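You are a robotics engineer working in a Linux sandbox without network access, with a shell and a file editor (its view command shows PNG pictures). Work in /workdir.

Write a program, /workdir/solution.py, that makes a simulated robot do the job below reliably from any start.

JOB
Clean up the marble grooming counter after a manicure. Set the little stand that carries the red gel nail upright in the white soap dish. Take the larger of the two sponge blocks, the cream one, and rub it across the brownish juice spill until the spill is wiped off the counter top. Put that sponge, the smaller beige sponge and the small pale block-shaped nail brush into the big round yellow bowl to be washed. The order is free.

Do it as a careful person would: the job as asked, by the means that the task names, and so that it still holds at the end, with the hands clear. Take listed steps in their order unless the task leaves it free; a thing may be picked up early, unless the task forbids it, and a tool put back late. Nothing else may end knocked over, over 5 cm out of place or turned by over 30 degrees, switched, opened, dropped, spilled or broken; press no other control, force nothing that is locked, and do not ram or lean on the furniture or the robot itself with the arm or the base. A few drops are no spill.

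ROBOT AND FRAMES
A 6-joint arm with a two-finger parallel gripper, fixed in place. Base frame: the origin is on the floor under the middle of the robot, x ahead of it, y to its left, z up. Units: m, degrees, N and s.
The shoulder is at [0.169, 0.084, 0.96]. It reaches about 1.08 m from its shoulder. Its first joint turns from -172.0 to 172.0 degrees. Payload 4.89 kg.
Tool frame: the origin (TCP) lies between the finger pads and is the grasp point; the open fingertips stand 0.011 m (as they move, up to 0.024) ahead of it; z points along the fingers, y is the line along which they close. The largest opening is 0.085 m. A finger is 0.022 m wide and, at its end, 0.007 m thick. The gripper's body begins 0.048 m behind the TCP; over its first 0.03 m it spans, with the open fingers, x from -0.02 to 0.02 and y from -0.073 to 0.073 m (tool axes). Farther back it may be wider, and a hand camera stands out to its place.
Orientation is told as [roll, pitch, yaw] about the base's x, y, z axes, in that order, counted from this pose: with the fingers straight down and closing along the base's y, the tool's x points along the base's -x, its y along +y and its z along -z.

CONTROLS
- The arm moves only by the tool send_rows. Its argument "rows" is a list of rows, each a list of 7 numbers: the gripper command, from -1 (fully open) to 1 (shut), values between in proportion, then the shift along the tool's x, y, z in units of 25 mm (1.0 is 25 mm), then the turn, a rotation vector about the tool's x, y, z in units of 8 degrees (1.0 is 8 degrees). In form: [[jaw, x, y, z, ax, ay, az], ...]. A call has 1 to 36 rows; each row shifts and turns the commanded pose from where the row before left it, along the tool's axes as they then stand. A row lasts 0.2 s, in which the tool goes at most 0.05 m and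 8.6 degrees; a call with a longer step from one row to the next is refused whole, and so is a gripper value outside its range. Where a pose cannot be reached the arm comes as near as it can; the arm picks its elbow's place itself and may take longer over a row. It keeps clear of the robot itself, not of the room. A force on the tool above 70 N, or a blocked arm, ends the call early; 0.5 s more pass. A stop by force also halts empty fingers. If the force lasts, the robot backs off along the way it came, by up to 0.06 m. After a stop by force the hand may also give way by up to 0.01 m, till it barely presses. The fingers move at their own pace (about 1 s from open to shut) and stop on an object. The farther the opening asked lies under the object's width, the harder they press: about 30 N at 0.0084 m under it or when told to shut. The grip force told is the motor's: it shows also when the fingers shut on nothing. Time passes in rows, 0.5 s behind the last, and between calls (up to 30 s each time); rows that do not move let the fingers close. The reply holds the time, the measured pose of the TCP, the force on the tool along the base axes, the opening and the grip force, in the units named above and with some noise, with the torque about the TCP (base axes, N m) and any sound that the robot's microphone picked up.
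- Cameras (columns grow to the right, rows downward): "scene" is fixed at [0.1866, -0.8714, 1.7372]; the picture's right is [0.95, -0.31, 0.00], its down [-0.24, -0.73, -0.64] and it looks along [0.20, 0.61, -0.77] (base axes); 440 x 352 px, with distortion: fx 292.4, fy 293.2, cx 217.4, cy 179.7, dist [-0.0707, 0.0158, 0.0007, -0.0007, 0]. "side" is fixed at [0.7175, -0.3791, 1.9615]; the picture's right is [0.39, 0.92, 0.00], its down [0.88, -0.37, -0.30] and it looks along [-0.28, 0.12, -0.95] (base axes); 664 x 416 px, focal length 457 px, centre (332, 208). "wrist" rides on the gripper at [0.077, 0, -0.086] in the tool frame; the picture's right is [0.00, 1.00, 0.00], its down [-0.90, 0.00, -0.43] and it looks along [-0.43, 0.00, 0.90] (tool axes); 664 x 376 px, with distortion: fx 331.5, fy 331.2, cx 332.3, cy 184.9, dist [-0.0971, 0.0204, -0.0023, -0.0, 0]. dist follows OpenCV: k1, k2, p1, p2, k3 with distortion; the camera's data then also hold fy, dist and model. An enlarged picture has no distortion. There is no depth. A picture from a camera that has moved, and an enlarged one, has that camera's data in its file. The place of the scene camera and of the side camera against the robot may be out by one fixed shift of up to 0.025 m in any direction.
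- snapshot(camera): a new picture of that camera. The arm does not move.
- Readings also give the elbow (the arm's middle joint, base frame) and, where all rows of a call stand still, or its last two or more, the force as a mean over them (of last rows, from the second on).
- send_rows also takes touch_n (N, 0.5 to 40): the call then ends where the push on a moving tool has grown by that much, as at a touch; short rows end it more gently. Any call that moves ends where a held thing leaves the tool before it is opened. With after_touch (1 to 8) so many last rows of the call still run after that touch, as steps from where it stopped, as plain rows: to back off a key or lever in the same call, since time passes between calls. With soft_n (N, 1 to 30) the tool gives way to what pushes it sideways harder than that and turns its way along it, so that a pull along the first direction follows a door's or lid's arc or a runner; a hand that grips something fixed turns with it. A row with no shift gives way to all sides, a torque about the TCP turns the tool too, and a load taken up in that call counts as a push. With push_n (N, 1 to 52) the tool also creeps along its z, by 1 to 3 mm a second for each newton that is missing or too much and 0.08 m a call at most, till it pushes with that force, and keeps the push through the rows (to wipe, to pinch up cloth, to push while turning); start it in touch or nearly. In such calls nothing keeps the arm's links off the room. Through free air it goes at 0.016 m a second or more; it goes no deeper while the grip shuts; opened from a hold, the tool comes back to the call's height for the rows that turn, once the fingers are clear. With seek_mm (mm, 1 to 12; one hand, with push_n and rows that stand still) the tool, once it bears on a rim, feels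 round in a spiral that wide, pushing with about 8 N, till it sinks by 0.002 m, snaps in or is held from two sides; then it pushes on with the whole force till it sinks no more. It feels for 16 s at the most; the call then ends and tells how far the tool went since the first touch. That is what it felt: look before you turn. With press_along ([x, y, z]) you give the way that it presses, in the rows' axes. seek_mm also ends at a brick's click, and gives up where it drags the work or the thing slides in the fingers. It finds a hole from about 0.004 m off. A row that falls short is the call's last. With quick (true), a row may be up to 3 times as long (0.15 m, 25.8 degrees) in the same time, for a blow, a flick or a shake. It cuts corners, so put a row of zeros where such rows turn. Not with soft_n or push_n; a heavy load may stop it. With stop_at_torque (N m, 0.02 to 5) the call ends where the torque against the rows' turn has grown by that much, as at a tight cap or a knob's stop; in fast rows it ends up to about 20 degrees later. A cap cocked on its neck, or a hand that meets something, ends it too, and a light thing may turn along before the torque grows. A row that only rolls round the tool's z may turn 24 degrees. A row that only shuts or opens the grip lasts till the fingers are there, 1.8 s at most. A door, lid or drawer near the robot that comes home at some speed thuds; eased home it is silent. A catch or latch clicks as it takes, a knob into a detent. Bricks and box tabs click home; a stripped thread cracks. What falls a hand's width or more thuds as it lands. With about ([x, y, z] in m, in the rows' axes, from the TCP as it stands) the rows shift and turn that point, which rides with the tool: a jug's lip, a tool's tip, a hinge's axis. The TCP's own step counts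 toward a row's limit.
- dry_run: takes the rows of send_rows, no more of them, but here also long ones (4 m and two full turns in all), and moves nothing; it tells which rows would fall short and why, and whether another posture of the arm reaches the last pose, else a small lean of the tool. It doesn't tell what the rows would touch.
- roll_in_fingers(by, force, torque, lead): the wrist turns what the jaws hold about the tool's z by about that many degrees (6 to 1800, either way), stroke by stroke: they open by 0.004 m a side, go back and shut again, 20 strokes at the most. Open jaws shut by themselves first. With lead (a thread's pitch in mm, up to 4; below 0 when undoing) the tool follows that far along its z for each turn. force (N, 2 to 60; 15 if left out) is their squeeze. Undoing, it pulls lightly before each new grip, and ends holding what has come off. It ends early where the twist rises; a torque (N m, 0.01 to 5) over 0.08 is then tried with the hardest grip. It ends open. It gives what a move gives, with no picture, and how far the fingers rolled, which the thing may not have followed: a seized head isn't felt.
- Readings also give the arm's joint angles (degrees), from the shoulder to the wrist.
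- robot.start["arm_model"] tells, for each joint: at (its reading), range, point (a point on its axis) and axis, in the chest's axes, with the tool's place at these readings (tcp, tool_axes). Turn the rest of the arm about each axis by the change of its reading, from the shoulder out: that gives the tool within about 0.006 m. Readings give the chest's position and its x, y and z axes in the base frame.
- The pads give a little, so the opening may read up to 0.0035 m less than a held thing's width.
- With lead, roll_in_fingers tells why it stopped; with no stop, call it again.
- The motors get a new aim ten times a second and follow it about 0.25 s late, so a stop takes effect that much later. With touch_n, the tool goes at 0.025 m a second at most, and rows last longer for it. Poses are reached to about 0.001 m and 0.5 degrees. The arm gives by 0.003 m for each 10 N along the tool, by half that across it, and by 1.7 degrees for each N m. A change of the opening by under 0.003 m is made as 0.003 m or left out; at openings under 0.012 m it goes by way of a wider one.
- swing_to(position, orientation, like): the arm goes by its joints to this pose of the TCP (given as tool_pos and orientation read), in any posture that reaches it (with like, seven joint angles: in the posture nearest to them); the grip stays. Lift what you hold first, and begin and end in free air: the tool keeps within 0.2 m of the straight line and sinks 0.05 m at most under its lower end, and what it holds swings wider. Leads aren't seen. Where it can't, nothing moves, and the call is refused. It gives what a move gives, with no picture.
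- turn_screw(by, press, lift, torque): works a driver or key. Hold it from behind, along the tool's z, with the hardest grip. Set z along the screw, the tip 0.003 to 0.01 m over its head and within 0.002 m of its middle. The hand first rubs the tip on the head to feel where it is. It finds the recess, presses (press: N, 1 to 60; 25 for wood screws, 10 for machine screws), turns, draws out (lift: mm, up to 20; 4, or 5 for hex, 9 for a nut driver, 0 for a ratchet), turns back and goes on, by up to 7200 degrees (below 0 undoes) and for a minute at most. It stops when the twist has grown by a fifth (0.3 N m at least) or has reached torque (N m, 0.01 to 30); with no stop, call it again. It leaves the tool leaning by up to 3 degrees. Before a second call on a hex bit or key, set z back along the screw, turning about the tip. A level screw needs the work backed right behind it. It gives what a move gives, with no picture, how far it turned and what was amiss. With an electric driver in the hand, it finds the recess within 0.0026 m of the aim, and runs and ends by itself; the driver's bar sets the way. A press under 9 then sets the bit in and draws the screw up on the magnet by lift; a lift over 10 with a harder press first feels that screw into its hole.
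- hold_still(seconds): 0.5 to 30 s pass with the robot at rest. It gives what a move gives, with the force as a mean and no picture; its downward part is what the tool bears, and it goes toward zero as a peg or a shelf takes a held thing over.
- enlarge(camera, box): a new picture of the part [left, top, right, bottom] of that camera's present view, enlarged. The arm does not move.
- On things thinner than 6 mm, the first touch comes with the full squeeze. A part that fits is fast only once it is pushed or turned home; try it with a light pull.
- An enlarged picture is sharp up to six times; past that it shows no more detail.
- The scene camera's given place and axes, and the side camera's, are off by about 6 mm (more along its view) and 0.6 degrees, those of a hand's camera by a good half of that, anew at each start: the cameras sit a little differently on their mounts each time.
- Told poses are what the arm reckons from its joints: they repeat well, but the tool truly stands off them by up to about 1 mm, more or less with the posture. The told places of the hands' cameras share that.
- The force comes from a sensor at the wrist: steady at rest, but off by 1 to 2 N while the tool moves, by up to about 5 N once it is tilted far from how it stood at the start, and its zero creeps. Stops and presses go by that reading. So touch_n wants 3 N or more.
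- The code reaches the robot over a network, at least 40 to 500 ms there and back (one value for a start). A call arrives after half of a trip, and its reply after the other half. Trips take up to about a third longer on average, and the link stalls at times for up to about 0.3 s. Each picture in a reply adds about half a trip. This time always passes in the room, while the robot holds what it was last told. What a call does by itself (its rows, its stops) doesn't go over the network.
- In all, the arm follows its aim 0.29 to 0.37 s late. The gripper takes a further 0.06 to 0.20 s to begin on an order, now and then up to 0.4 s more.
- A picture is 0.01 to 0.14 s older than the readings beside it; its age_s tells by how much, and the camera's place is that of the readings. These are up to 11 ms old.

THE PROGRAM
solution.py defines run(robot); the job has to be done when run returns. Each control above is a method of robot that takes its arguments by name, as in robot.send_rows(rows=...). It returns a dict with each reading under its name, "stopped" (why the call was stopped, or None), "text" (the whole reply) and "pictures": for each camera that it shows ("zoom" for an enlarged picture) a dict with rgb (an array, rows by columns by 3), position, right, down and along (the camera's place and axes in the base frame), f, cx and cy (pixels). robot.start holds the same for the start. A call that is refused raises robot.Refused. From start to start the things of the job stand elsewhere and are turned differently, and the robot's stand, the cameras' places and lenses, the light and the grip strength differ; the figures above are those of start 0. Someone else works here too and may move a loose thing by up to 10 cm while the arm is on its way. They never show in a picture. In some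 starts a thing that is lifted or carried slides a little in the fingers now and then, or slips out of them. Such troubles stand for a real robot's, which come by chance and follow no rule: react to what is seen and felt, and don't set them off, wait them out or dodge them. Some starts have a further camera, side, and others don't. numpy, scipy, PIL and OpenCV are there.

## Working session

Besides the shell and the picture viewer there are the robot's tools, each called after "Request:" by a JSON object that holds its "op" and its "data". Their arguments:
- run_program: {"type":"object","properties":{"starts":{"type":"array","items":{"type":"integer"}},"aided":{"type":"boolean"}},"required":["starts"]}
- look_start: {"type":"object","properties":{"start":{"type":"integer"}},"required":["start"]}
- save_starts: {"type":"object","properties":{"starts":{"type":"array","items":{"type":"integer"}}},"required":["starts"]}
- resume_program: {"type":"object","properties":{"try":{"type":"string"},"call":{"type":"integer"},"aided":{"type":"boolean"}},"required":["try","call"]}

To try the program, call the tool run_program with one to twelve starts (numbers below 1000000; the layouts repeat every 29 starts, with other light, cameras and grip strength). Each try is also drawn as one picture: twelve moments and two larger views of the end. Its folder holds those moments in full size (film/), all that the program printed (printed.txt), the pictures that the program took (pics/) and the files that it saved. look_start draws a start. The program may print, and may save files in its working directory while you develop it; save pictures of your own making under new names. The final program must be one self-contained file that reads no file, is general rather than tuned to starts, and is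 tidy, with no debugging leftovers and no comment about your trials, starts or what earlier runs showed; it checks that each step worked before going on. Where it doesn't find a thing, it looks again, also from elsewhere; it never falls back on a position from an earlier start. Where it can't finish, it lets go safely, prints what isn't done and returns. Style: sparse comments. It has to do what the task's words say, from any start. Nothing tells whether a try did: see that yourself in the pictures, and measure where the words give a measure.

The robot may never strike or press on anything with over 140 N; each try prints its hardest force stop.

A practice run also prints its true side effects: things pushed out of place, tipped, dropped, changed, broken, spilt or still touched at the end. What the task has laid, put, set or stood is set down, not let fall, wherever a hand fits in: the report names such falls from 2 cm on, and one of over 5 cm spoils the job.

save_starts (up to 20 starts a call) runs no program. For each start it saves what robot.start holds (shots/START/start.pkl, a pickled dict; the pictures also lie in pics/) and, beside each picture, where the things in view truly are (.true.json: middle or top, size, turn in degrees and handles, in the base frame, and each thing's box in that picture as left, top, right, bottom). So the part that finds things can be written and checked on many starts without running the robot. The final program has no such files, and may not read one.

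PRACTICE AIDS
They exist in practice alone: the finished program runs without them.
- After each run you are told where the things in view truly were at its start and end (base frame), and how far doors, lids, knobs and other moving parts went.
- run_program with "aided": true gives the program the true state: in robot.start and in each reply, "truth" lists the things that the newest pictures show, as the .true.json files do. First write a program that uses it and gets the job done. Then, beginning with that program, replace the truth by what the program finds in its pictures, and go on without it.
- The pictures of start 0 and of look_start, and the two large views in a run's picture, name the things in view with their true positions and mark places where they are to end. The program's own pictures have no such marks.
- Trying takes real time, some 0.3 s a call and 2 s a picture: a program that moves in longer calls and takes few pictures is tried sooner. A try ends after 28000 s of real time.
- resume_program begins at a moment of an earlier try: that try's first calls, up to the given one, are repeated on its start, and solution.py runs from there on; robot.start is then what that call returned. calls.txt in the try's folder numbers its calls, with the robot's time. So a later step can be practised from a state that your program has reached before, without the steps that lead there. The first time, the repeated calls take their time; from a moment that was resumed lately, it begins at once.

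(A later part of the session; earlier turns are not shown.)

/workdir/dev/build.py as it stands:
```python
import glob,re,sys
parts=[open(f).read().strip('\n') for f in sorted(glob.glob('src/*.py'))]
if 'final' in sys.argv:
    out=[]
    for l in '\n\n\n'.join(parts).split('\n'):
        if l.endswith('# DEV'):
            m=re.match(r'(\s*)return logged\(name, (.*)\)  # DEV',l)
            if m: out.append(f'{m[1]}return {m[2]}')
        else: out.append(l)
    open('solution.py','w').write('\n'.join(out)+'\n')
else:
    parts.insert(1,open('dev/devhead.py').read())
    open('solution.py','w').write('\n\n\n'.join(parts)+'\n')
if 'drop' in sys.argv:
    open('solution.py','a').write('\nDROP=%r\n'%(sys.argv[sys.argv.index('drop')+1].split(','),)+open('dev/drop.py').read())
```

```bash
cd /workdir && cat src/45_eyes.py src/48_plan.py
```

```text
LIKELY, SURE = 0.35, 0.5


class Eyes:
    def __init__(self, robot, arm):
        self.robot, self.arm, self.world, self.frame = robot, arm, arm.world, arm.frame
        self.low, self.high = np.array([-0.55, -0.5]), np.array([0.9, 0.0])
        self.surveyed = []

    def snapshot(self):
        picture = self.robot.snapshot(camera='wrist')['pictures']['wrist']
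        keep(picture, self.arm, self.frame)  # DEV
        return View(picture, self.frame, carried(self.arm.pose, self.arm.hand))

    def sees(self, view, points, but=()):
        col, row = np.moveaxis(view.project(points).round(), -1, 0)
        shown = view.valid[row.clip(0, view.valid.shape[0] - 1).astype(int), col.clip(0, view.valid.shape[1] - 1).astype(int)]
        return (shown > 0) & self.faces(view, points, but)

    def faces(self, view, points, but):
        eye = view.camera()[0]
        return (np.linalg.norm((points - eye)[..., :2], axis=-1) < 0.5) & self.world.in_sight(eye, points, but)

    def look_at(self, target, distance, earlier=(), but=()):
        """Take a picture of the target from a free place, if possible from another side than the earlier ones."""
        here = self.arm.pose
        slant = np.radians(17 if self.arm.load is None else 6)
        options = combinations(here[3] + np.arange(-320, 321, 20), (-30, -15, 0, 15, 30), (-20, 0, 20), (1, 1.25, 1.6))
        poses = np.pad(options[:, :3], ((0, 0), (3, 0)))
        axes = tool_axes(poses)
        rays = axes @ (-np.sin(slant), 0, np.cos(slant))
        eyes = target - rays * distance * options[:, 3:]
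        poses[:, :3] = eyes - axes @ HAND_CAMERA
        cost = np.linalg.norm(poses[:, :3] - here[:3], axis=1) + 0.0015 * abs(poses - here)[:, 3:].sum(1)
        cost += 0.002 * abs(options[:, 1:3]).sum(1) + 0.8 * options[:, 3] + 3 * (0.85 + rays[:, 2]).clip(0)
        for view in earlier:
            if self.sees(view, target, but):
                cost += 0.8 * (1 - np.linalg.norm(rays - unit(target - view.camera()[0]), axis=1) / 0.45).clip(0) / len(earlier) ** 0.5
        order = np.flatnonzero(posture(self.frame, poses)[0])
        order = order[self.world.in_sight(eyes[order], target, but)]
        around = target + np.pad(0.015 * direction(np.arange(0, 360, 90)), ((0, 0), (0, 1)))
        cost[order] += 0.3 * (~self.world.in_sight(eyes[order, None], around, but)).sum(1)
        order = order[np.argsort(cost[order])][:300]
        for i in order[self.world.room(poses[order], self.arm.hand) > 0.022][:8]:
            if self.arm.travel(poses[i]):
                return self.snapshot()
        return None

    def survey(self):
        """Set the frame from the first pictures, then map the counter from well above it."""
        start = self.robot.start['pictures']
        first = [View(start['wrist'], self.frame, carried(self.arm.pose, self.arm.hand)),
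                 View(start['scene'], self.frame, np.zeros((0, 4)))]
        align_frame(first, self.frame, np.arange(0, 360, 1.0))
        views = self.surveyed = first[:1]
        for x, y in ((0, -0.3), (-0.12, -0.33), (-0.28, -0.18), (-0.05, -0.15), (0.15, -0.3), (0.3, -0.18),
                     (0.45, -0.32), (0.65, -0.25), (0.5, -0.15)):
            views += filter(None, [self.look_at(np.array([x, y, 0]), 0.44, views)])
        for _ in range(2):
            align_frame(views, self.frame, np.arange(-3, 3.1, 0.2))
            calibrate(views, self.frame)
        self.frame.marble = marble_tint(views)
        log('frame', bearing(self.frame.axes[:, 0]), self.frame.origin, self.frame.mount, len(views))  # DEV
        for name in FIXTURES:
            if not self.enter(name) and (thing := self.search(name, views=views, looks=6)):
                self.world.put(name, thing)
        if not {'flosser', 'lamp'} <= self.world.things.keys():
            raise Mishap('the appliances that the arm has to keep clear of were not found')
        del self.world.bodies['unsurveyed']
        spot, close = self.world.open_spots(np.array([self.world.things['flosser'].place[0], 0, 0]))[0][0], []
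        for _ in range(4):
            close += filter(None, [self.look_at(spot, 0.27, close)])
        views += close
        calibrate(views, self.frame)
        log('frame', bearing(self.frame.axes[:, 0]), self.frame.origin, self.frame.mount, len(views))  # DEV
        for name in (*FIXTURES, 'dish', 'large sponge', 'small sponge', 'stand', 'brush', 'spill'):
            self.enter(name)
        self.world.bodies['clutter'] = find_clutter(views, self.world, self.low, self.high)

    def enter(self, name):
        thing = self.recognise(name, self.surveyed, self.low, self.high, variants=1)
        if thing.score >= LIKELY:
            self.world.put(name, thing)
        return thing.score >= LIKELY

    def recognise(self, name, views, low, high, variants=3):
        """The best fit of the named thing between two corners."""
        things = self.world.things
        low, high = np.maximum(low[:2], self.low), np.minimum(high[:2], self.high)
        if name == 'dish':
            return logged(name, find_dish(views, low, high))  # DEV
        if name == 'spill':
            return logged(name, find_spill(views, self.world, low, high))  # DEV
        shapes = SHAPES[name][:variants]
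        loose = [things[other].points for other in (*WASHED, 'stand', 'teal stand') if other in things and other != name]
        bowl, spill = ([things[other].points] if other in things and other != name else [] for other in ('bowl', 'spill'))

        def sees(view, point):
            return view.depth(point) > 0.05 and self.faces(view, point, [name, 'clutter', *WASHED])

        def others(colour):
            return loose + bowl * (colour not in ('red', 'pale')) + spill * (colour == 'brown')

        best = find(views, shapes, low, high, sees, others)
        if name in FIXTURES:
            return logged(name, best)  # DEV
        ground = self.world.ground(best, (*WASHED, 'stand', 'teal stand', 'clutter'))
        if ground and best.score > LIKELY / 2:
            best = find(views, shapes, best.place - 0.02, best.place + 0.02, sees, others, ground)
        if name in WASHED and bowl and (abs(things['bowl'].place[:2] - (low + high) / 2) < (high - low) / 2 + 0.05).all():
            middle = things['bowl'].place
            tops = [things[other].points[:, 2].max() for other in self.world.contents('bowl') if other != name]
            for z in (FLOOR['bowl'], *tops):
                fit = find(views, [pale_top(shape) for shape in shapes], middle - 0.05, middle + 0.05, sees, others, z)
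                if fit.score > best.score and self.world.within('bowl', fit):
                    best = fit
        return logged(name, best)  # DEV

    def inspect(self, name, guess):
        """Confirm a thing near the guess by two close pictures that agree."""
        views, but = [], [name, *(() if name in VESSEL else VESSEL)]
        for _ in range(4):
            view = self.look_at(guess.middle, 0.2 + 1.5 * guess.shape.radius, views, but)
            if view is None:
                return None
            views = [*views[-1:], view]
            window = guess.place - 0.12, guess.place + 0.12
            if len(views) == 2 and (thing := self.recognise(name, views, *window)).score >= SURE:
                return thing
            if (thing := self.recognise(name, [view], *window)).score >= LIKELY:
                guess = thing
            elif len(views) == 2:
                return None
        return None

    def search(self, name, near=None, views=(), looks=16):
        """Look over the counter, first near the given place and wherever the pictures so far don't reach."""
        grid, views = Grid(self.low, self.high, 0.02), list(views)
        cells = np.pad(grid.point(grid.cells), ((0, 0), (0, 0), (0, 1)), constant_values=0.025)
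        but = (name, 'unsurveyed')
        wanted = 1.0 * (self.world.gaps(np.pad(cells, ((0, 0), (0, 0), (0, 1)))[..., None, :], but) > 0.008)
        if near is not None:
            wanted *= 0.01 + np.exp(-np.linalg.norm(cells - near, axis=-1) / 0.1)
        for view in views:
            wanted[self.sees(view, cells, but)] *= 0.15
        for _ in range(looks):
            target = cells.reshape(-1, 3)[np.argmax(wanted * abs(ndimage.uniform_filter(wanted, 7, mode='constant')) ** 0.5)]
            view = self.look_at(target, 0.33, views, but)
            wanted[np.linalg.norm(cells - target, axis=-1) < 0.05] *= 0.3
            if view is not None:
                views.append(view)
                wanted[self.sees(view, cells, but)] *= 0.15
                guess = self.recognise(name, [view], self.low, self.high)
                if guess.score >= LIKELY and (thing := self.inspect(name, guess)):
                    return thing
        return None

    def locate(self, name):
        """Find a thing afresh and enter it in the world."""
        guess = self.world.things.get(name)
        if guess is None:
            thing = self.search(name, views=self.surveyed)
        else:
            thing = self.inspect(name, guess) or self.search(name, guess.place)
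        if thing is not None:
            for other in self.world.contents(name) if name in FLOOR else ():
                carried_along = self.world.things[other]
                carried_along.place += thing.place - guess.place
                self.world.put(other, carried_along)
            self.world.put(name, thing)
        return thing

    def still_there(self, name, tolerance):
        """Check from where the hand is that a thing lies as it was found."""
        known, view = self.world.things[name], self.snapshot()
        if self.faces(view, known.points, [name]).mean() < 0.6:
            return True
        thing = self.recognise(name, [view], known.place - 0.02, known.place + 0.02)
        turn = abs(wrap((thing.yaw - known.yaw) * 2)) / 2 if name in VESSEL else 0
        log('moved?', name, thing.place - known.place, turn)  # DEV
        return thing.score >= LIKELY and np.linalg.norm((thing.middle - known.middle)[:2]) < tolerance and turn < 20

    def remains_of(self, spill):
        """The places in and round the spill that still look stained, and those in it that can't be seen."""
        places = spill.points[:, :2]
        grid, views = Grid(places.min(0) - 0.03, places.max(0) + 0.03, 0.0015), []
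        columns, rows = np.round((places - grid.low) / grid.step).astype(int).T
        unseen = places
        for look in range(5):
            views += filter(None, [self.look_at(np.append(unseen.mean(0), 0) if len(unseen) else spill.place, 0.27, views)])
            stained, seen = find_stain(views, self.world, grid, 0.09)
            unseen = places[~seen[rows, columns]]
            log('left', stained.sum(), 'unseen', len(unseen))  # DEV
            if look and not len(unseen):
                break
        return np.concatenate([grid.point(grid.cells[stained]), unseen])
HOVER = 0.07
SLIDE = 0.03

# turn: from the thing's yaw; span and width: the openings that just clear it and that hold it; band: the heights
# that are gripped; low: the height of the pads' lowest corner; aside: how far off their middle it is held.
Grip = collections.namedtuple('Grip', 'turn span width band low cost aside', defaults=(0, 0))

# A way for all three things to lie side by side on the bowl's floor: x, y and yaw.
PACKING = {'large sponge': (0, 0.024, 0), 'small sponge': (-0.018, -0.03, 0), 'brush': (0.025, -0.033, 90)}


class Grasp:
    """A way to hold a thing: the tool's pose, the opening that clears it, and the thing in the tool frame."""

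    def __init__(self, name, thing, pose, grip, opening):
        self.name, self.thing, self.pose, self.grip, self.opening = name, thing, pose, grip, opening
        points = thing.shape.points
        points = np.concatenate([points, points * (0, 1, 1), points * (1, 0, 1)])
        points = points[np.unique(np.round(points / 0.005), axis=0, return_index=True)[1]]
        self.balls = np.pad((thing.world(points) - pose[:3]) @ tool_axes(pose), ((0, 0), (0, 1)))
        self.middle = (thing.middle - pose[:3]) @ tool_axes(pose)

    def poses_over(self, spots, turns):
        """Poses that bring the thing's middle over the spots, and it or the fingertips down to their height."""
        poses = np.pad(turns, ((0, 0), (3, 0)))
        axes = tool_axes(poses)
        ends = np.concatenate([self.balls, finger_ends(self.grip.width)])[:, :3]
        poses[:, :2] = spots[:, :2] - (axes @ self.middle)[:, :2]
        poses[:, 2] = spots[:, 2] - (axes[:, 2] @ ends.T).min(1)
        return poses

    def thing_at(self, pose):
        turn = pose[3] - self.pose[3]
        middle = pose[:3] + tool_axes(pose) @ self.middle
        place = middle + about_z(turn) @ (self.thing.place - self.thing.middle)
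        return Found(self.thing.shape, place, self.thing.yaw + turn, 0.0)


def is_fallen(name, thing):
    return name == 'stand' and any(thing.shape.tipped)


def grips_of(name, thing):
    length, width, height = np.ptp(thing.shape.points, axis=0)
    if is_fallen(name, thing):
        yield Grip(0, 0.034, 0.034, (0.012, 0.021), 0.007)
    elif name == 'stand':
        for turn in range(-90, 90, 15):
            slant = abs(direction(turn)[1])
            for low, aside in ((0.011, 0), (0.018, -0.004), (0.018, 0.004)):
                yield Grip(turn, 0.0132 + 0.0128 * slant, 0.0132, (0.028, 0.032), low, 0.7 * slant + 80 * abs(aside), aside)
            yield Grip(turn, 0.034, 0.034, (0, 0.005), 0.001, 0.7)
    else:
        for turn, span, cost in ((0, width, 0), (90, length, 0.3 + (length > 0.07))):
            if name == 'brush':
                yield Grip(turn, span, span, (0, height if any(thing.shape.tipped) else 0.007), 0.001, cost)
            else:
                yield Grip(turn, span, 0.63 * span, (0, height), max(0.009, height - 0.035), cost)


def grasps_of(name, world, failed, least_room=-0.002):
    """Free grasps of the thing, the best first; those like a pose that has failed come later."""
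    thing = world.things[name]
    pad = combinations(np.linspace(-0.011, 0.011, 23), [0], np.linspace(-0.036, 0, 37))
    rolls = (0, -8, 8) if 'sponge' in name else (0,)
    fallen = is_fallen(name, thing)
    aim = thing.world(thing.shape.parts[0][1].mean(0)) if fallen else thing.middle
    ranked = []
    for grip in grips_of(name, thing):
        poses = []
        for pitch, roll in combinations(range(-50, 51, 5), rolls):
            axes = tool_axes([0, 0, 0, 0, pitch, roll])
            points = (pad + fingertip(grip.width) * UP) @ axes.T
            lift = grip.low + abs(axes[2, 1]) * grip.width / 2 - points[:, 2].min()
            gripped = points[(points[:, 2] + lift >= grip.band[0]) & (points[:, 2] + lift <= grip.band[1])].mean(0)
            gripped[0] += grip.aside
            for yaw in thing.yaw + grip.turn + np.arange(-540, 361, 180):
                poses.append([*(aim - about_z(yaw) @ gripped)[:2], thing.place[2] + lift, yaw, pitch, roll])
        poses = np.array(poses)
        # A fallen stand is best taken with the hand leaning over its nail, so that it can be turned upright.
        leans = poses[:, 4:] - fallen * np.outer(direction(poses[:, 3] - thing.yaw)[:, 0], (45, 0))
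        cost = grip.cost + abs(leans) @ (0.012, 0.04)
        cost += sum(0.4 * (abs(poses - pose) < (0.008, 0.008, 1, 10, 7, 7)).all(1) for pose in failed)
        for slack, extra in ((0.011, 0), (0.005, 0.25)):
            opening = min(grip.span + 2 * slack, FULL_OPENING)
            rooms = np.minimum(*(world.room(poses, hand_balls(w), [name], top=False) for w in (opening, grip.width)))
            costs = cost + extra + 70 * (0.014 - rooms).clip(0) + 200 * (0.005 - rooms).clip(0)
            ranked += [(costs[i], rooms[i], poses[i], grip, opening) for i in np.flatnonzero(rooms > least_room)]
    for cost, room, pose, grip, opening in sorted(ranked, key=lambda item: item[0]):
        grasp, hand = Grasp(name, thing, pose, grip, opening), hand_balls(opening)
        line = np.linspace(pose, backed(pose, HOVER), 12)
        if (world.room(line, hand, [name], top=False).min() >= min(room, 0.008) - 0.002
                and world.room(line[-1:], np.concatenate([hand, grasp.balls]), [name])[0] > 0.008):
            log('grasp', name, pose, 'w', grip.width, opening, 'room', room, cost)  # DEV
            yield grasp


def footprints(shape, middles, yaws):
    half = np.ptp(shape.points, axis=0) / 2
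    along, across = (half[i] * direction(np.asarray(yaws) + 90 * i) for i in (0, 1))
    return np.stack([middles[..., :2] + a * along + b * across for a, b in ((1, 1), (-1, 1), (-1, -1), (1, -1))], -2)


def overlap(a, b):
    """How deep rectangles, given by their corners, reach into each other."""
    a, b = np.broadcast_arrays(a, b)
    axes = unit(np.concatenate([np.diff(corners[..., :3, :], axis=-2) for corners in (a, b)], -2)).swapaxes(-1, -2)
    a, b = a @ axes, b @ axes
    return np.minimum(a.max(-2) - b.min(-2), b.max(-2) - a.min(-2)).min(-1).clip(0)


def places_in_bowl(grasp, world):
    """Poses and costs for laying the thing beside those in the bowl, with room left for those to come."""
    bowl = world.things['bowl']
    radii, angles, yaws = combinations(np.arange(0.004, 0.047, 0.003), range(0, 360, 15), range(0, 180, 10)).T
    spots = bowl.place + np.pad(radii[:, None] * direction(angles), ((0, 0), (0, 1))) + FLOOR['bowl'] * UP
    own = footprints(grasp.thing.shape, spots, yaws + grasp.thing.yaw - grasp.pose[3])
    fits = np.linalg.norm(own - bowl.place[:2], axis=-1).max(1) < 0.071
    own, spots, radii, angles, yaws = (a[fits] for a in (own, spots, radii, angles, yaws))
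    contents = [world.things[name] for name in world.contents('bowl')]
    laid = [footprints(thing.shape, thing.middle, thing.yaw) for thing in contents]
    cost = np.zeros(len(own))
    for thing, corners in zip(contents, laid):
        depth = overlap(own, corners - 0.003 * unit(thing.middle[:2] - corners))
        spots[depth > 0.008, 2] = spots[depth > 0.008, 2].clip(thing.points[:, 2].max())
        cost += 200 * depth
    turns, sides = combinations(range(0, 360, 15), (-1, 1)).T
    taken = np.zeros((len(own), len(turns)))
    for name, (x, y, yaw) in PACKING.items():
        if name not in (grasp.name, *world.contents('bowl')):
            slots = bowl.place[:2] + x * sides[:, None] * direction(turns) + y * direction(turns + 90)
            slots = footprints(SHAPES[name][0], slots, turns + yaw)
            taken += overlap(own[:, None], slots) + sum(overlap(corners, slots) for corners in laid)
    cost += 150 * taken.min(1)
    pitch = grasp.pose[4]
    options = combinations(range(len(own)), range(-360, 360, 180), {pitch - np.clip(pitch, -by, by) for by in (0, 15, 30)})
    index = options[:, 0].astype(int)
    yaws = yaws[index] + options[:, 1]
    outward = radii[index] * np.sin(np.radians(angles[index] - yaws))
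    rolls = 700 * (outward - outward.clip(-0.012, 0.012))  # near the wall the hand leans away from it
    poses = grasp.poses_over(spots[index], np.column_stack([yaws, options[:, 2], rolls]))
    return poses, cost[index] + 0.02 * abs(poses[:, 4:] - grasp.pose[4:]).sum(1)


def places_in_dish(grasp, world):
    pitch = grasp.pose[4]
    dish = world.things['dish']
    options = combinations((-0.008, 0, 0.008), dish.yaw + np.arange(-360, 360, 15),
                           {pitch - np.clip(pitch, -by, by) for by in (0, 8, 16)}, [0])
    spots = dish.world(options[:, :1] * (1, 0, 0) + FLOOR['dish'] * UP)
    poses = grasp.poses_over(spots, options[:, 1:])
    return poses, 20 * abs(options[:, 0]) + 0.03 * abs(poses[:, 4] - pitch)


def places_on_counter(grasp, world):
    """Poses and costs for setting the thing down in the open: level, or a stand as near upright as may be."""
    spots, cost = world.open_spots(grasp.thing.place)
    options = combinations(range(len(spots)), range(-360, 360, 30), range(-60, 61, 10), [0])
    index = options[:, 0].astype(int)
    poses = grasp.poses_over(spots[index], options[:, 1:])
    top = about_z(grasp.thing.yaw) @ grasp.thing.shape.turn[:, 2] if grasp.name == 'stand' else UP
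    return poses, cost[index] + 3 * np.arccos((tool_axes(poses)[:, 2] @ (top @ tool_axes(grasp.pose))).clip(-1, 1))


def places_for(grasp, world, vessel, yaw_now):
    """Free poses that set the held thing down in the vessel, each with a hover above it, the best first."""
    poses, cost = {'bowl': places_in_bowl, 'dish': places_in_dish, None: places_on_counter}[vessel](grasp, world)
    order = np.flatnonzero(posture(world.frame, poses)[0])
    order = order[np.argsort((cost + 0.0007 * abs(poses[:, 3] - yaw_now))[order])]
    hand = np.concatenate([hand_balls(grasp.opening), grasp.balls - (0, 0, 0, 0.003)])
    but = world.contents('bowl')
    rise = world.things[vessel].points[:, 2].max() + 0.024 - FLOOR[vessel] if vessel else 0.05
    for batch in np.array_split(order, len(order) // 200 + 1):
        for pose in poses[batch[world.room(poses[batch], hand, but, top=False) > 0.006]]:
            line = np.linspace(pose, shifted(pose, rise * UP), 12)
            if world.room(line, hand, but, top=False).min() > 0.005 and world.room(line[-1:], hand)[0] > 0.01:
                yield pose, line[-1]


def slides_of_bowl(name, world):
    """Ways for shut fingers to enter the bowl and slide it a little away from the named thing, the best first."""
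    bowl, hand = world.things['bowl'], hand_balls(0)
    away = bowl.place - world.things[name].place
    moving = ['bowl', *world.contents('bowl')]
    for turn in (0, 20, -20, 40, -40, 60, -60):
        along = about_z(turn) @ unit(away * (1, 1, 0))
        moved = np.pad(bowl.points + SLIDE * along, ((0, 0), (0, 1)))
        if (bowl.place + SLIDE * along)[1] > -0.085 or world.gaps(moved[None], [name, *moving])[0] < 0.008:
            continue
        for halves in range(-2, 3):
            middle = np.array([*bowl.place[:2], 0.062, bearing(along) + 180 * halves, 15 if halves % 2 else -15, 0])
            way = np.array([shifted(middle, out * along + up * UP) for out, up in (
                (0.045, 0.09), (0.045, 0), (0.061 + SLIDE, 0), (0.045 + SLIDE, 0), (0.045 + SLIDE, 0.09))])
            if world.room(way[:2], hand).min() > 0.003 and world.room(way[2:], hand, moving).min() > 0.008:
                yield way


def strokes_over(stain, grasp, world, hand, yaw_now):
    """Ways that rub the held sponge to and fro over all of the stain, the best first."""
    half = np.ptp(grasp.balls[:, :2], axis=0) / 2
    ranked = []
    for yaw, beyond in combinations(yaw_now + np.arange(-180, 181, 15), (0.03, 0.02, 0.01)):
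        local = stain @ about_z(yaw)[:2, :2]
        low, high = local.min(0), local.max(0)
        inset = np.minimum(half - beyond * np.array([0.6, 1]), (high - low) / 2 - (0, 0.012))
        low, high = low + inset, high - inset
        lanes = np.linspace(low[0], high[0], int(np.ceil((high[0] - low[0]) / (0.6 * half[0]))) + 1)
        spots = np.array([(x, y, 0) for x in lanes for y in (low[1], high[1], low[1])]) @ about_z(yaw).T
        way = grasp.poses_over(spots, np.tile([yaw, *grasp.pose[4:]], (len(spots), 1)))
        poses = between(way, 0.02, 8)
        room = world.room(np.concatenate([poses, shifted(way[[0, -1]], 0.05 * UP)]), hand, top=False).min()
        if room > 0.003:
            ranked.append((70 * max(0.015 - room, 0) - 40 * beyond + 0.002 * abs(yaw - yaw_now), way))
    return [way for _, way in sorted(ranked, key=lambda item: item[0])]
```

```bash
cd /workdir && cat src/50_job.py; cat dev/devhead.py
```

```text
UNDONE = {'brush': 'the nail brush is not in the bowl', 'small sponge': 'the small sponge is not in the bowl',
          'stand': 'the stand with the red nail is not upright in the dish', 'spill': 'the spill is not wiped off',
          'large sponge': 'the large sponge is not in the bowl'}
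PASSES = 6


class Job:
    def __init__(self, robot):
        self.world = World(Frame())
        self.arm = Arm(robot, self.world)
        self.eyes = Eyes(robot, self.arm)
        self.troubles = (Mishap, robot.Refused)
        self.done = dict.fromkeys(UNDONE, False)
        self.passes = 0
        self.failed_grasps = []
        self.bowl_slid = False

    def has_to_wipe(self, name):
        return name == 'large sponge' and 'spill' in self.world.things and self.passes < PASSES

    def at_goal(self, name):
        thing = self.world.things[name]
        return self.world.within(VESSEL[name], thing) and not is_fallen(name, thing)

    def bowl_in_the_way(self, name):
        things = self.world.things
        if self.bowl_slid or 'bowl' not in things or not 0.07 < np.linalg.norm(things[name].place - things['bowl'].place) < 0.15:
            return False
        return len(self.failed_grasps) > 2 or next(grasps_of(name, self.world, [], 0.002), None) is None

    def slide_bowl(self, name):
        arm, self.bowl_slid = self.arm, True
        arm.grip(0)
        for way in itertools.islice(slides_of_bowl(name, self.world), 6):
            if arm.travel(way[0]) and arm.reaches(way[1:]):
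                if arm.follow(way[1:2], 0.004, touch_n=4):
                    arm.follow(way[:1], 0.012)
                else:
                    arm.follow(way[2:3], 0.003, touch_n=15)
                    log('slid', arm.pose - way[2], arm.state['contact_force'])  # DEV
                    arm.follow([arm.pose + pose - way[2] for pose in way[3:]], 0.012)
                break
        self.eyes.locate('bowl')

    def move_in(self, grasp):
        """Go to the grasp. Fingers that go right down feel for the ground; returns how much higher it lies."""
        arm, feel = self.arm, grasp.grip.low < 0.003
        arm.follow([backed(grasp.pose, 0.04)], 0.012)
        touched = arm.follow([backed(grasp.pose, -0.014 * feel)], 0.003, touch_n=4)
        rise = carried(arm.pose, finger_ends(arm.width))[:, 2].min() - grasp.thing.place[2] if feel else 0
        log('down', touched, arm.pose - grasp.pose, 'rise', rise)  # DEV
        if not -0.009 < rise < 0.006 or touched and arm.pose[2] > grasp.pose[2] + rise + 0.004:
            raise Mishap('the fingers met something')
        if feel:
            arm.follow([shifted(grasp.pose, (rise + 0.0005) * UP)], 0.003)
        return rise

    def pick(self, name):
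        arm = self.arm
        for grasp in itertools.islice(grasps_of(name, self.world, self.failed_grasps), 25):
            hover, grip = backed(grasp.pose, HOVER), grasp.grip
            arm.grip(grasp.opening)
            if arm.travel(hover) and arm.reaches([grasp.pose]):
                break
        else:
            raise Mishap('there is no free grasp')
        self.failed_grasps.append(grasp.pose)
        if not self.eyes.still_there(name, 0.003 + 0.001 * len(self.failed_grasps)):
            raise Mishap('it lies elsewhere')
        rise, soft = self.move_in(grasp), 'sponge' in name
        arm.grip(0.6 * grip.span if soft else 0)
        log('grip', arm.width, arm.state['grasp_force'])  # DEV
        if not (arm.holds() and (soft or grip.width - 0.004 < arm.width < grip.span + 0.006)):
            arm.grip(grasp.opening)
            raise Mishap('the grip missed')
        clear = min(max(grip.span + 0.004, arm.width + 0.009), FULL_OPENING)
        arm.load = Grasp(name, grasp.thing, shifted(arm.pose, -rise * UP), grip, clear)
        del self.world.things[name], self.world.bodies[name]
        if grasp.thing.place[2] == 0:
            self.world.frame.move(0, rise * UP)
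        arm.follow([shifted(arm.pose, 0.003 * UP), hover], 0.012)
        self.failed_grasps.clear()

    def carry(self, vessels):
        """Bring the held thing over a place in the first vessel that has one; None stands for the open counter."""
        arm = self.arm
        for vessel in vessels:
            for pose, hover in itertools.islice(places_for(arm.load, self.world, vessel, arm.pose[3]), 8):
                if arm.travel(hover) and arm.reaches([pose]):
                    return vessel, pose, hover
        raise Mishap('there is no free place')

    def place(self):
        arm, name = self.arm, self.arm.load.name
        vessel, pose, hover = self.carry([None] if is_fallen(name, arm.load.thing) else [VESSEL[name], None])
        if vessel and not self.eyes.still_there(vessel, 0.006):
            self.eyes.locate(vessel)
            raise Mishap(f'the {vessel} stands elsewhere')
        touched = arm.follow([shifted(pose, -0.035 * UP)], 0.003, touch_n=3.5)
        log('set', name, vessel, touched, pose, arm.pose - pose)  # DEV
        if not touched or arm.pose[2] > pose[2] + (0.02 if name == 'stand' else 0.035):
            arm.follow([hover], 0.012)
            self.eyes.locate(VESSEL[name])
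            raise Mishap('it did not come to rest in its place')
        self.let_go()

    def set_aside(self):
        """Set the held thing down on a free part of the counter, or else right below."""
        arm = self.arm
        with contextlib.suppress(*self.troubles):
            self.carry([None])
        with contextlib.suppress(*self.troubles):
            arm.follow([shifted(arm.pose, -arm.pose[2] * UP)], 0.003, touch_n=4)
        with contextlib.suppress(*self.troubles):
            self.let_go()

    def let_go(self):
        arm, load = self.arm, self.arm.load
        thing, arm.load = load.thing_at(arm.pose), None
        arm.grip(load.opening)
        try:
            arm.withdraw(0.09)
        finally:
            self.world.put(load.name, thing)

    def rub(self, stain):
        arm = self.arm
        for way in strokes_over(stain, arm.load, self.world, arm.hand, arm.pose[3])[:6]:
            if arm.travel(shifted(way[0], 0.04 * UP)):
                break
        else:
            raise Mishap('there is no room to wipe')
        touched = arm.follow([shifted(way[0], -0.02 * UP)], 0.003, touch_n=3.5)
        log('wipe', touched, way[0], arm.pose - way[0], len(way))  # DEV
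        if not touched or arm.pose[2] > way[0, 2] + 0.02:
            raise Mishap('the sponge did not meet the top')
        for pose in way[1:]:
            arm.follow([np.array([*pose[:2], arm.pose[2], *pose[3:]])], 0.015, push_n=6)
            log('  rub', arm.pose[2], arm.state['contact_force'], arm.state['grasp_force'])  # DEV
        arm.follow([shifted(arm.pose, 0.05 * UP)], 0.015)

    def wipe(self):
        spill = self.world.things['spill']
        stain = spill.points[:, :2]
        while self.passes < PASSES:
            self.passes += 1
            self.rub(stain)
            stain = self.eyes.remains_of(spill)
            if len(stain) < 10:
                self.done['spill'] = True
                del self.world.things['spill']
                return

    def recover(self):
        arm, load = self.arm, self.arm.load
        if load is not None and not arm.holds():
            thing, arm.load = load.thing_at(arm.pose), None
            thing.place[2] = 0
            self.world.things[load.name] = thing
        if arm.pose[2] < 0.08:
            arm.withdraw(0.05)

    def advance(self, name):
        """Take the next step with a thing. Returns False when there is nothing more to do for it."""
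        if self.arm.load is None:
            if name == 'large sponge' and not self.passes:
                self.eyes.locate('spill')
            if not (VESSEL[name] in self.world.things or self.eyes.locate(VESSEL[name])) or not self.eyes.locate(name):
                return False
            self.done[name] = self.at_goal(name)
            if self.done[name] and not self.has_to_wipe(name):
                return False
            self.done[name] = False
            if self.bowl_in_the_way(name):
                self.slide_bowl(name)
                return True
            self.pick(name)
        if self.has_to_wipe(name):
            self.wipe()
        self.place()
        return True

    def clear_away(self, name):
        self.failed_grasps.clear()
        for _ in range(10):
            try:
                if not self.advance(name):
                    return
            except self.troubles as trouble:
                log('MISHAP', name, trouble, self.arm.pose, self.arm.width, self.arm.state['grasp_force'])  # DEV
                with contextlib.suppress(*self.troubles):
                    self.recover()
        if self.arm.load is not None:
            self.set_aside()

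    def work(self):
        self.eyes.survey()
        for name in VESSEL:
            self.clear_away(name)
        self.eyes.locate('dish')
        for name in VESSEL:
            if name == 'stand' or not self.done[name]:
                self.clear_away(name)


def run(robot):
    job = Job(robot)
    ROBOT.append(job)  # DEV
    try:
        job.work()
    except Exception as error:
        log(__import__('traceback').format_exc())  # DEV
        print(f'Cannot go on: {error}')
        if job.arm.load is not None:
            job.set_aside()
    pickle.dump(KEPT, open('kept.pkl', 'wb'))  # DEV
    undone = [words for name, words in UNDONE.items() if not job.done[name]]
    print('Not done, or not seen to be: ' + '; '.join(undone) + '.' if undone else 'All done.')
import pickle, time, copy
np.set_printoptions(precision=4, suppress=True, linewidth=160)
ROBOT, KEPT, LOG = [], [], open('log.txt', 'w')
def log(*a):
    t = ROBOT[0].arm.state['t'] if ROBOT else 0
    print('%5.0f' % t, *[('%.4g' % x) if isinstance(x, float) else x for x in a], file=LOG, flush=True)
def logged(name, f):
    sh = SHAPES.get(name, [])
    log('  see', len(KEPT) - 1, name, sh.index(f.shape) if f.shape in sh else 'p', '%.2f' % f.score, f.place.round(3), int(f.yaw))
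    return f
def keep(picture, arm, frame):
    KEPT.append(dict(picture=picture, pose=arm.pose, hand=arm.hand, state={k: v for k, v in arm.state.items() if k != 'pictures'},
                     frame=dict(frame.__dict__), things={k: (f.place, f.yaw) for k, f in arm.world.things.items()}))
    log('pic', len(KEPT) - 1, arm.pose.round(2))
```

```bash
cd /workdir && cp -r src dev/src_v2 && python dev/build.py drop stand,brush,"small sponge" && python -c "import solution" && tail -25 solution.py
```

```text
            job.set_aside()
    pickle.dump(KEPT, open('kept.pkl', 'wb'))  # DEV
    undone = [words for name, words in UNDONE.items() if not job.done[name]]
    print('Not done, or not seen to be: ' + '; '.join(undone) + '.' if undone else 'All done.')

DROP=['stand', 'brush', 'small sponge']
_place=Job.place
DROPPED=set()
def place(self):
    arm=self.arm; name=arm.load.name
    if name in DROP and name not in DROPPED:
        DROPPED.add(name)
        rng=np.random.default_rng(int(abs(arm.robot.start['tool_pos'][0])*1e5)+len(DROPPED))
        spots=self.world.open_spots(np.array([self.world.things['flosser'].place[0]+.05,-.2,0]))[0]
        for k in range(200):
            s=spots[rng.integers(len(spots))]
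            tilt=(rng.choice([-70,70]),0) if name=='stand' and rng.random()<.6 else (0,rng.choice([-60,60]))
            pose=np.array([s[0],min(s[1],-.13),.075,rng.uniform(-250,60),*tilt])
            if self.world.room(pose[None],np.concatenate([arm.hand,hand_balls(.085)]))[0]>.01 and arm.travel(pose): break
        load,arm.load=arm.load,None
        arm.grip(.085); arm.load=load
        log('DROPPED',name,arm.pose)
        raise Mishap('dropped on purpose')
    _place(self)
Job.place=place
```

Request:
{"op": "run_program", "data": {"starts": [1,2,7]}}

```text
start 1: the program ran to its end; ended at 586 s after 426 calls; force stops 0; side effects: flosspick was dropped, not set down; facesponge was laid on the spill, not wiped over it; nail brush was let fall 6 cm into its place; picture: runs/013_start1/film.png
truly, at the start (base frame, m): gel nail stand middle [0.623, -0.353, 0.856], turned -52.0 degrees; soap dish top [0.304, -0.488, 0.845], turned -45.0 degrees; face sponge middle [0.601, -0.672, 0.855]; spinbowl top [0.82, -0.042, 0.844], turned -45.0 degrees; makeup sponge middle [0.566, -0.283, 0.854]; nail brush middle [0.501, -0.227, 0.846], turned 41.0 degrees; flosser wand middle [0.612, -0.498, 1.056], turned -135.0 degrees
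truly, at the end (base frame, m): gel nail stand middle [0.301, -0.49, 0.86], turned 108.0 degrees; soap dish top [0.304, -0.488, 0.845], turned -45.0 degrees; face sponge middle [0.797, -0.051, 0.859]; spinbowl top [0.82, -0.042, 0.844], turned -45.0 degrees; makeup sponge middle [0.862, -0.022, 0.858]; nail brush middle [0.467, -0.394, 0.846], turned -26.0 degrees; soap dish middle [0.304, -0.488, 0.863], turned -45.0 degrees; hair dryer switch middle [0.281, -0.69, 0.882], turned to -0.0 degrees (shut 0.0, open 50.0); hair dryer middle [0.325, -0.656, 0.882], turned 175.0 degrees; hairbrush middle [0.114, -0.651, 0.86], turned -130.0 degrees; flosser hose middle [0.589, -0.576, 0.918]; flosser wand middle [0.612, -0.498, 1.056], turned -135.0 degrees; flosser dial middle [0.63, -0.474, 0.89], turned to 0.0 degrees (shut 0.0, open 180.0); creams drawer middle [0.306, -0.64, 0.65], slid to 0.0 (shut 0.0, open 0.343); water flosser middle [0.679, -0.523, 0.929], turned -135.0 degrees; hair dryer cord middle [0.316, -0.878, 0.855]
truly, parts that move: demister switch turns from 0 (shut) to 50 (open) degrees: -0 at the start, -0 to -0 on the way, -0 at the end; flosser dial turns from 0 (shut) to 180 (open) degrees: 0 at the start, 0 to 0 on the way, 0 at the end; hair dryer switch turns from 0 (shut) to 50 (open) degrees: -0 at the start, -0 to -0 on the way, -0 at the end; nail lamp button slides from 0 (shut) to 3 (open) mm: -0 at the start, -0 to -0 on the way, -0 at the end; towel warmer dial turns from 0 (shut) to 180 (open) degrees: 0 at the start, 0 to 0 on the way, 0 at the end; roller heater lid turns from 0 (shut) to 105 (open) degrees: -0 at the start, -0 to -0 on the way, -0 at the end; roller heater switch turns from 0 (shut) to 50 (open) degrees: -0 at the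 start, -0 to -0 on the way, -0 at the end; wax warmer dial turns from 0 (shut) to 180 (open) degrees: 0 at the start, 0 to 0 on the way, 0 at the end
Not done, or not seen to be: the nail brush is not in the bowl; the spill is not wiped off.

start 2: the program ran to its end; ended at 499 s after 249 calls; force stops 0; side effects: none; picture: runs/013_start2/film.png
truly, at the start (base frame, m): gel nail stand middle [0.77, -0.016, 0.856], turned 28.0 degrees; soap dish top [0.269, -0.594, 0.845], turned -45.0 degrees; face sponge middle [0.566, -0.778, 0.855]; spinbowl top [0.785, -0.148, 0.844], turned -45.0 degrees; makeup sponge middle [0.53, -0.389, 0.854]; nail brush middle [0.584, -0.48, 0.846], turned -165.0 degrees
truly, at the end (base frame, m): gel nail stand middle [0.268, -0.595, 0.86], turned 45.0 degrees; soap dish top [0.269, -0.594, 0.845], turned -45.0 degrees; face sponge middle [0.778, -0.12, 0.859]; spinbowl top [0.785, -0.148, 0.844], turned -45.0 degrees; makeup sponge middle [0.775, -0.192, 0.858]; nail brush middle [0.817, -0.173, 0.85], turned 105.0 degrees; soap dish middle [0.269, -0.594, 0.863], turned -45.0 degrees; hair dryer middle [0.29, -0.762, 0.882], turned 175.0 degrees; hair dryer switch middle [0.245, -0.796, 0.882], turned to -0.0 degrees (shut 0.0, open 50.0); flosser hose middle [0.554, -0.682, 0.918]; flosser wand middle [0.577, -0.604, 1.056], turned -135.0 degrees; flosser dial middle [0.595, -0.58, 0.89], turned to 0.0 degrees (shut 0.0, open 180.0); hairbrush middle [0.079, -0.757, 0.86], turned -130.0 degrees; water flosser middle [0.644, -0.629, 0.929], turned -135.0 degrees; creams drawer middle [0.271, -0.746, 0.65], slid to 0.0 (shut 0.0, open 0.343); gel nail stand middle [0.594, -0.283, 0.856],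 turned -123.0 degrees
truly, parts that move: flosser dial turns from 0 (shut) to 180 (open) degrees: 0 at the start, 0 to 0 on the way, 0 at the end; demister switch turns from 0 (shut) to 50 (open) degrees: -0 at the start, -0 to -0 on the way, -0 at the end; nail lamp button slides from 0 (shut) to 3 (open) mm: -0 at the start, -0 to -0 on the way, -0 at the end; hair dryer switch turns from 0 (shut) to 50 (open) degrees: -0 at the start, -0 to -0 on the way, -0 at the end; roller heater switch turns from 0 (shut) to 50 (open) degrees: -0 at the start, -0 to -0 on the way, -0 at the end; roller heater lid turns from 0 (shut) to 105 (open) degrees: -0 at the start, -0 to -0 on the way, -0 at the end; towel warmer dial turns from 0 (shut) to 180 (open) degrees: 0 at the start, 0 to 0 on the way, 0 at the end; towel warmer door turns from 0 (shut) to 105 (open) degrees: 0 at the start, 0 to 0 on the way, 0 at the end
All done.

start 7: the program ran to its end; ended at 464 s after 251 calls; force stops 0; side effects: none; picture: runs/013_start7/film.png
truly, at the start (base frame, m): gel nail stand middle [0.629, -0.338, 0.856], turned 108.0 degrees; soap dish top [0.304, -0.488, 0.845], turned -45.0 degrees; face sponge middle [0.601, -0.672, 0.855]; spinbowl top [0.82, -0.042, 0.844], turned -45.0 degrees; makeup sponge middle [0.566, -0.283, 0.854]; nail brush middle [0.489, -0.288, 0.846], turned 152.0 degrees
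truly, at the end (base frame, m): gel nail stand middle [0.303, -0.49, 0.86], turned 18.0 degrees; soap dish top [0.304, -0.488, 0.845], turned -45.0 degrees; face sponge middle [0.799, -0.064, 0.859]; spinbowl top [0.82, -0.042, 0.844], turned -45.0 degrees; makeup sponge middle [0.833, 0.002, 0.858]; nail brush middle [0.86, -0.037, 0.85], turned 45.0 degrees; soap dish middle [0.304, -0.488, 0.863], turned -45.0 degrees; hair dryer switch middle [0.281, -0.69, 0.882], turned to -0.0 degrees (shut 0.0, open 50.0); hair dryer middle [0.325, -0.656, 0.882], turned 175.0 degrees; hairbrush middle [0.114, -0.651, 0.86], turned -130.0 degrees; flosser hose middle [0.589, -0.576, 0.918]; creams drawer middle [0.306, -0.64, 0.65], slid to 0.0 (shut 0.0, open 0.343); flosser wand middle [0.612, -0.498, 1.056], turned -135.0 degrees; flosser dial middle [0.63, -0.474, 0.89], turned to 0.0 degrees (shut 0.0, open 180.0); hair dryer cord middle [0.316, -0.878, 0.855]; water flosser middle [0.679, -0.523, 0.929], turned -135.0 degrees
truly, parts that move: demister switch turns from 0 (shut) to 50 (open) degrees: -0 at the start, -0 to -0 on the way, -0 at the end; flosser dial turns from 0 (shut) to 180 (open) degrees: 0 at the start, 0 to 0 on the way, 0 at the end; hair dryer switch turns from 0 (shut) to 50 (open) degrees: -0 at the start, -0 to -0 on the way, -0 at the end; third brown hair serum pump slides from 0 (shut) to 13 (open) mm: -0 at the start, -0 to -0 on the way, -0 at the end; nail lamp button slides from 0 (shut) to 3 (open) mm: -0 at the start, -0 to -0 on the way, -0 at the end; roller heater switch turns from 0 (shut) to 50 (open) degrees: -0 at the start, -0 to -0 on the way, -0 at the end; towel warmer dial turns from 0 (shut) to 180 (open) degrees: 0 at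 the start, 0 to 0 on the way, 0 at the end; roller heater lid turns from 0 (shut) to 105 (open) degrees: -0 at the start, -0 to -0 on the way, -0 at the end
All done.
```

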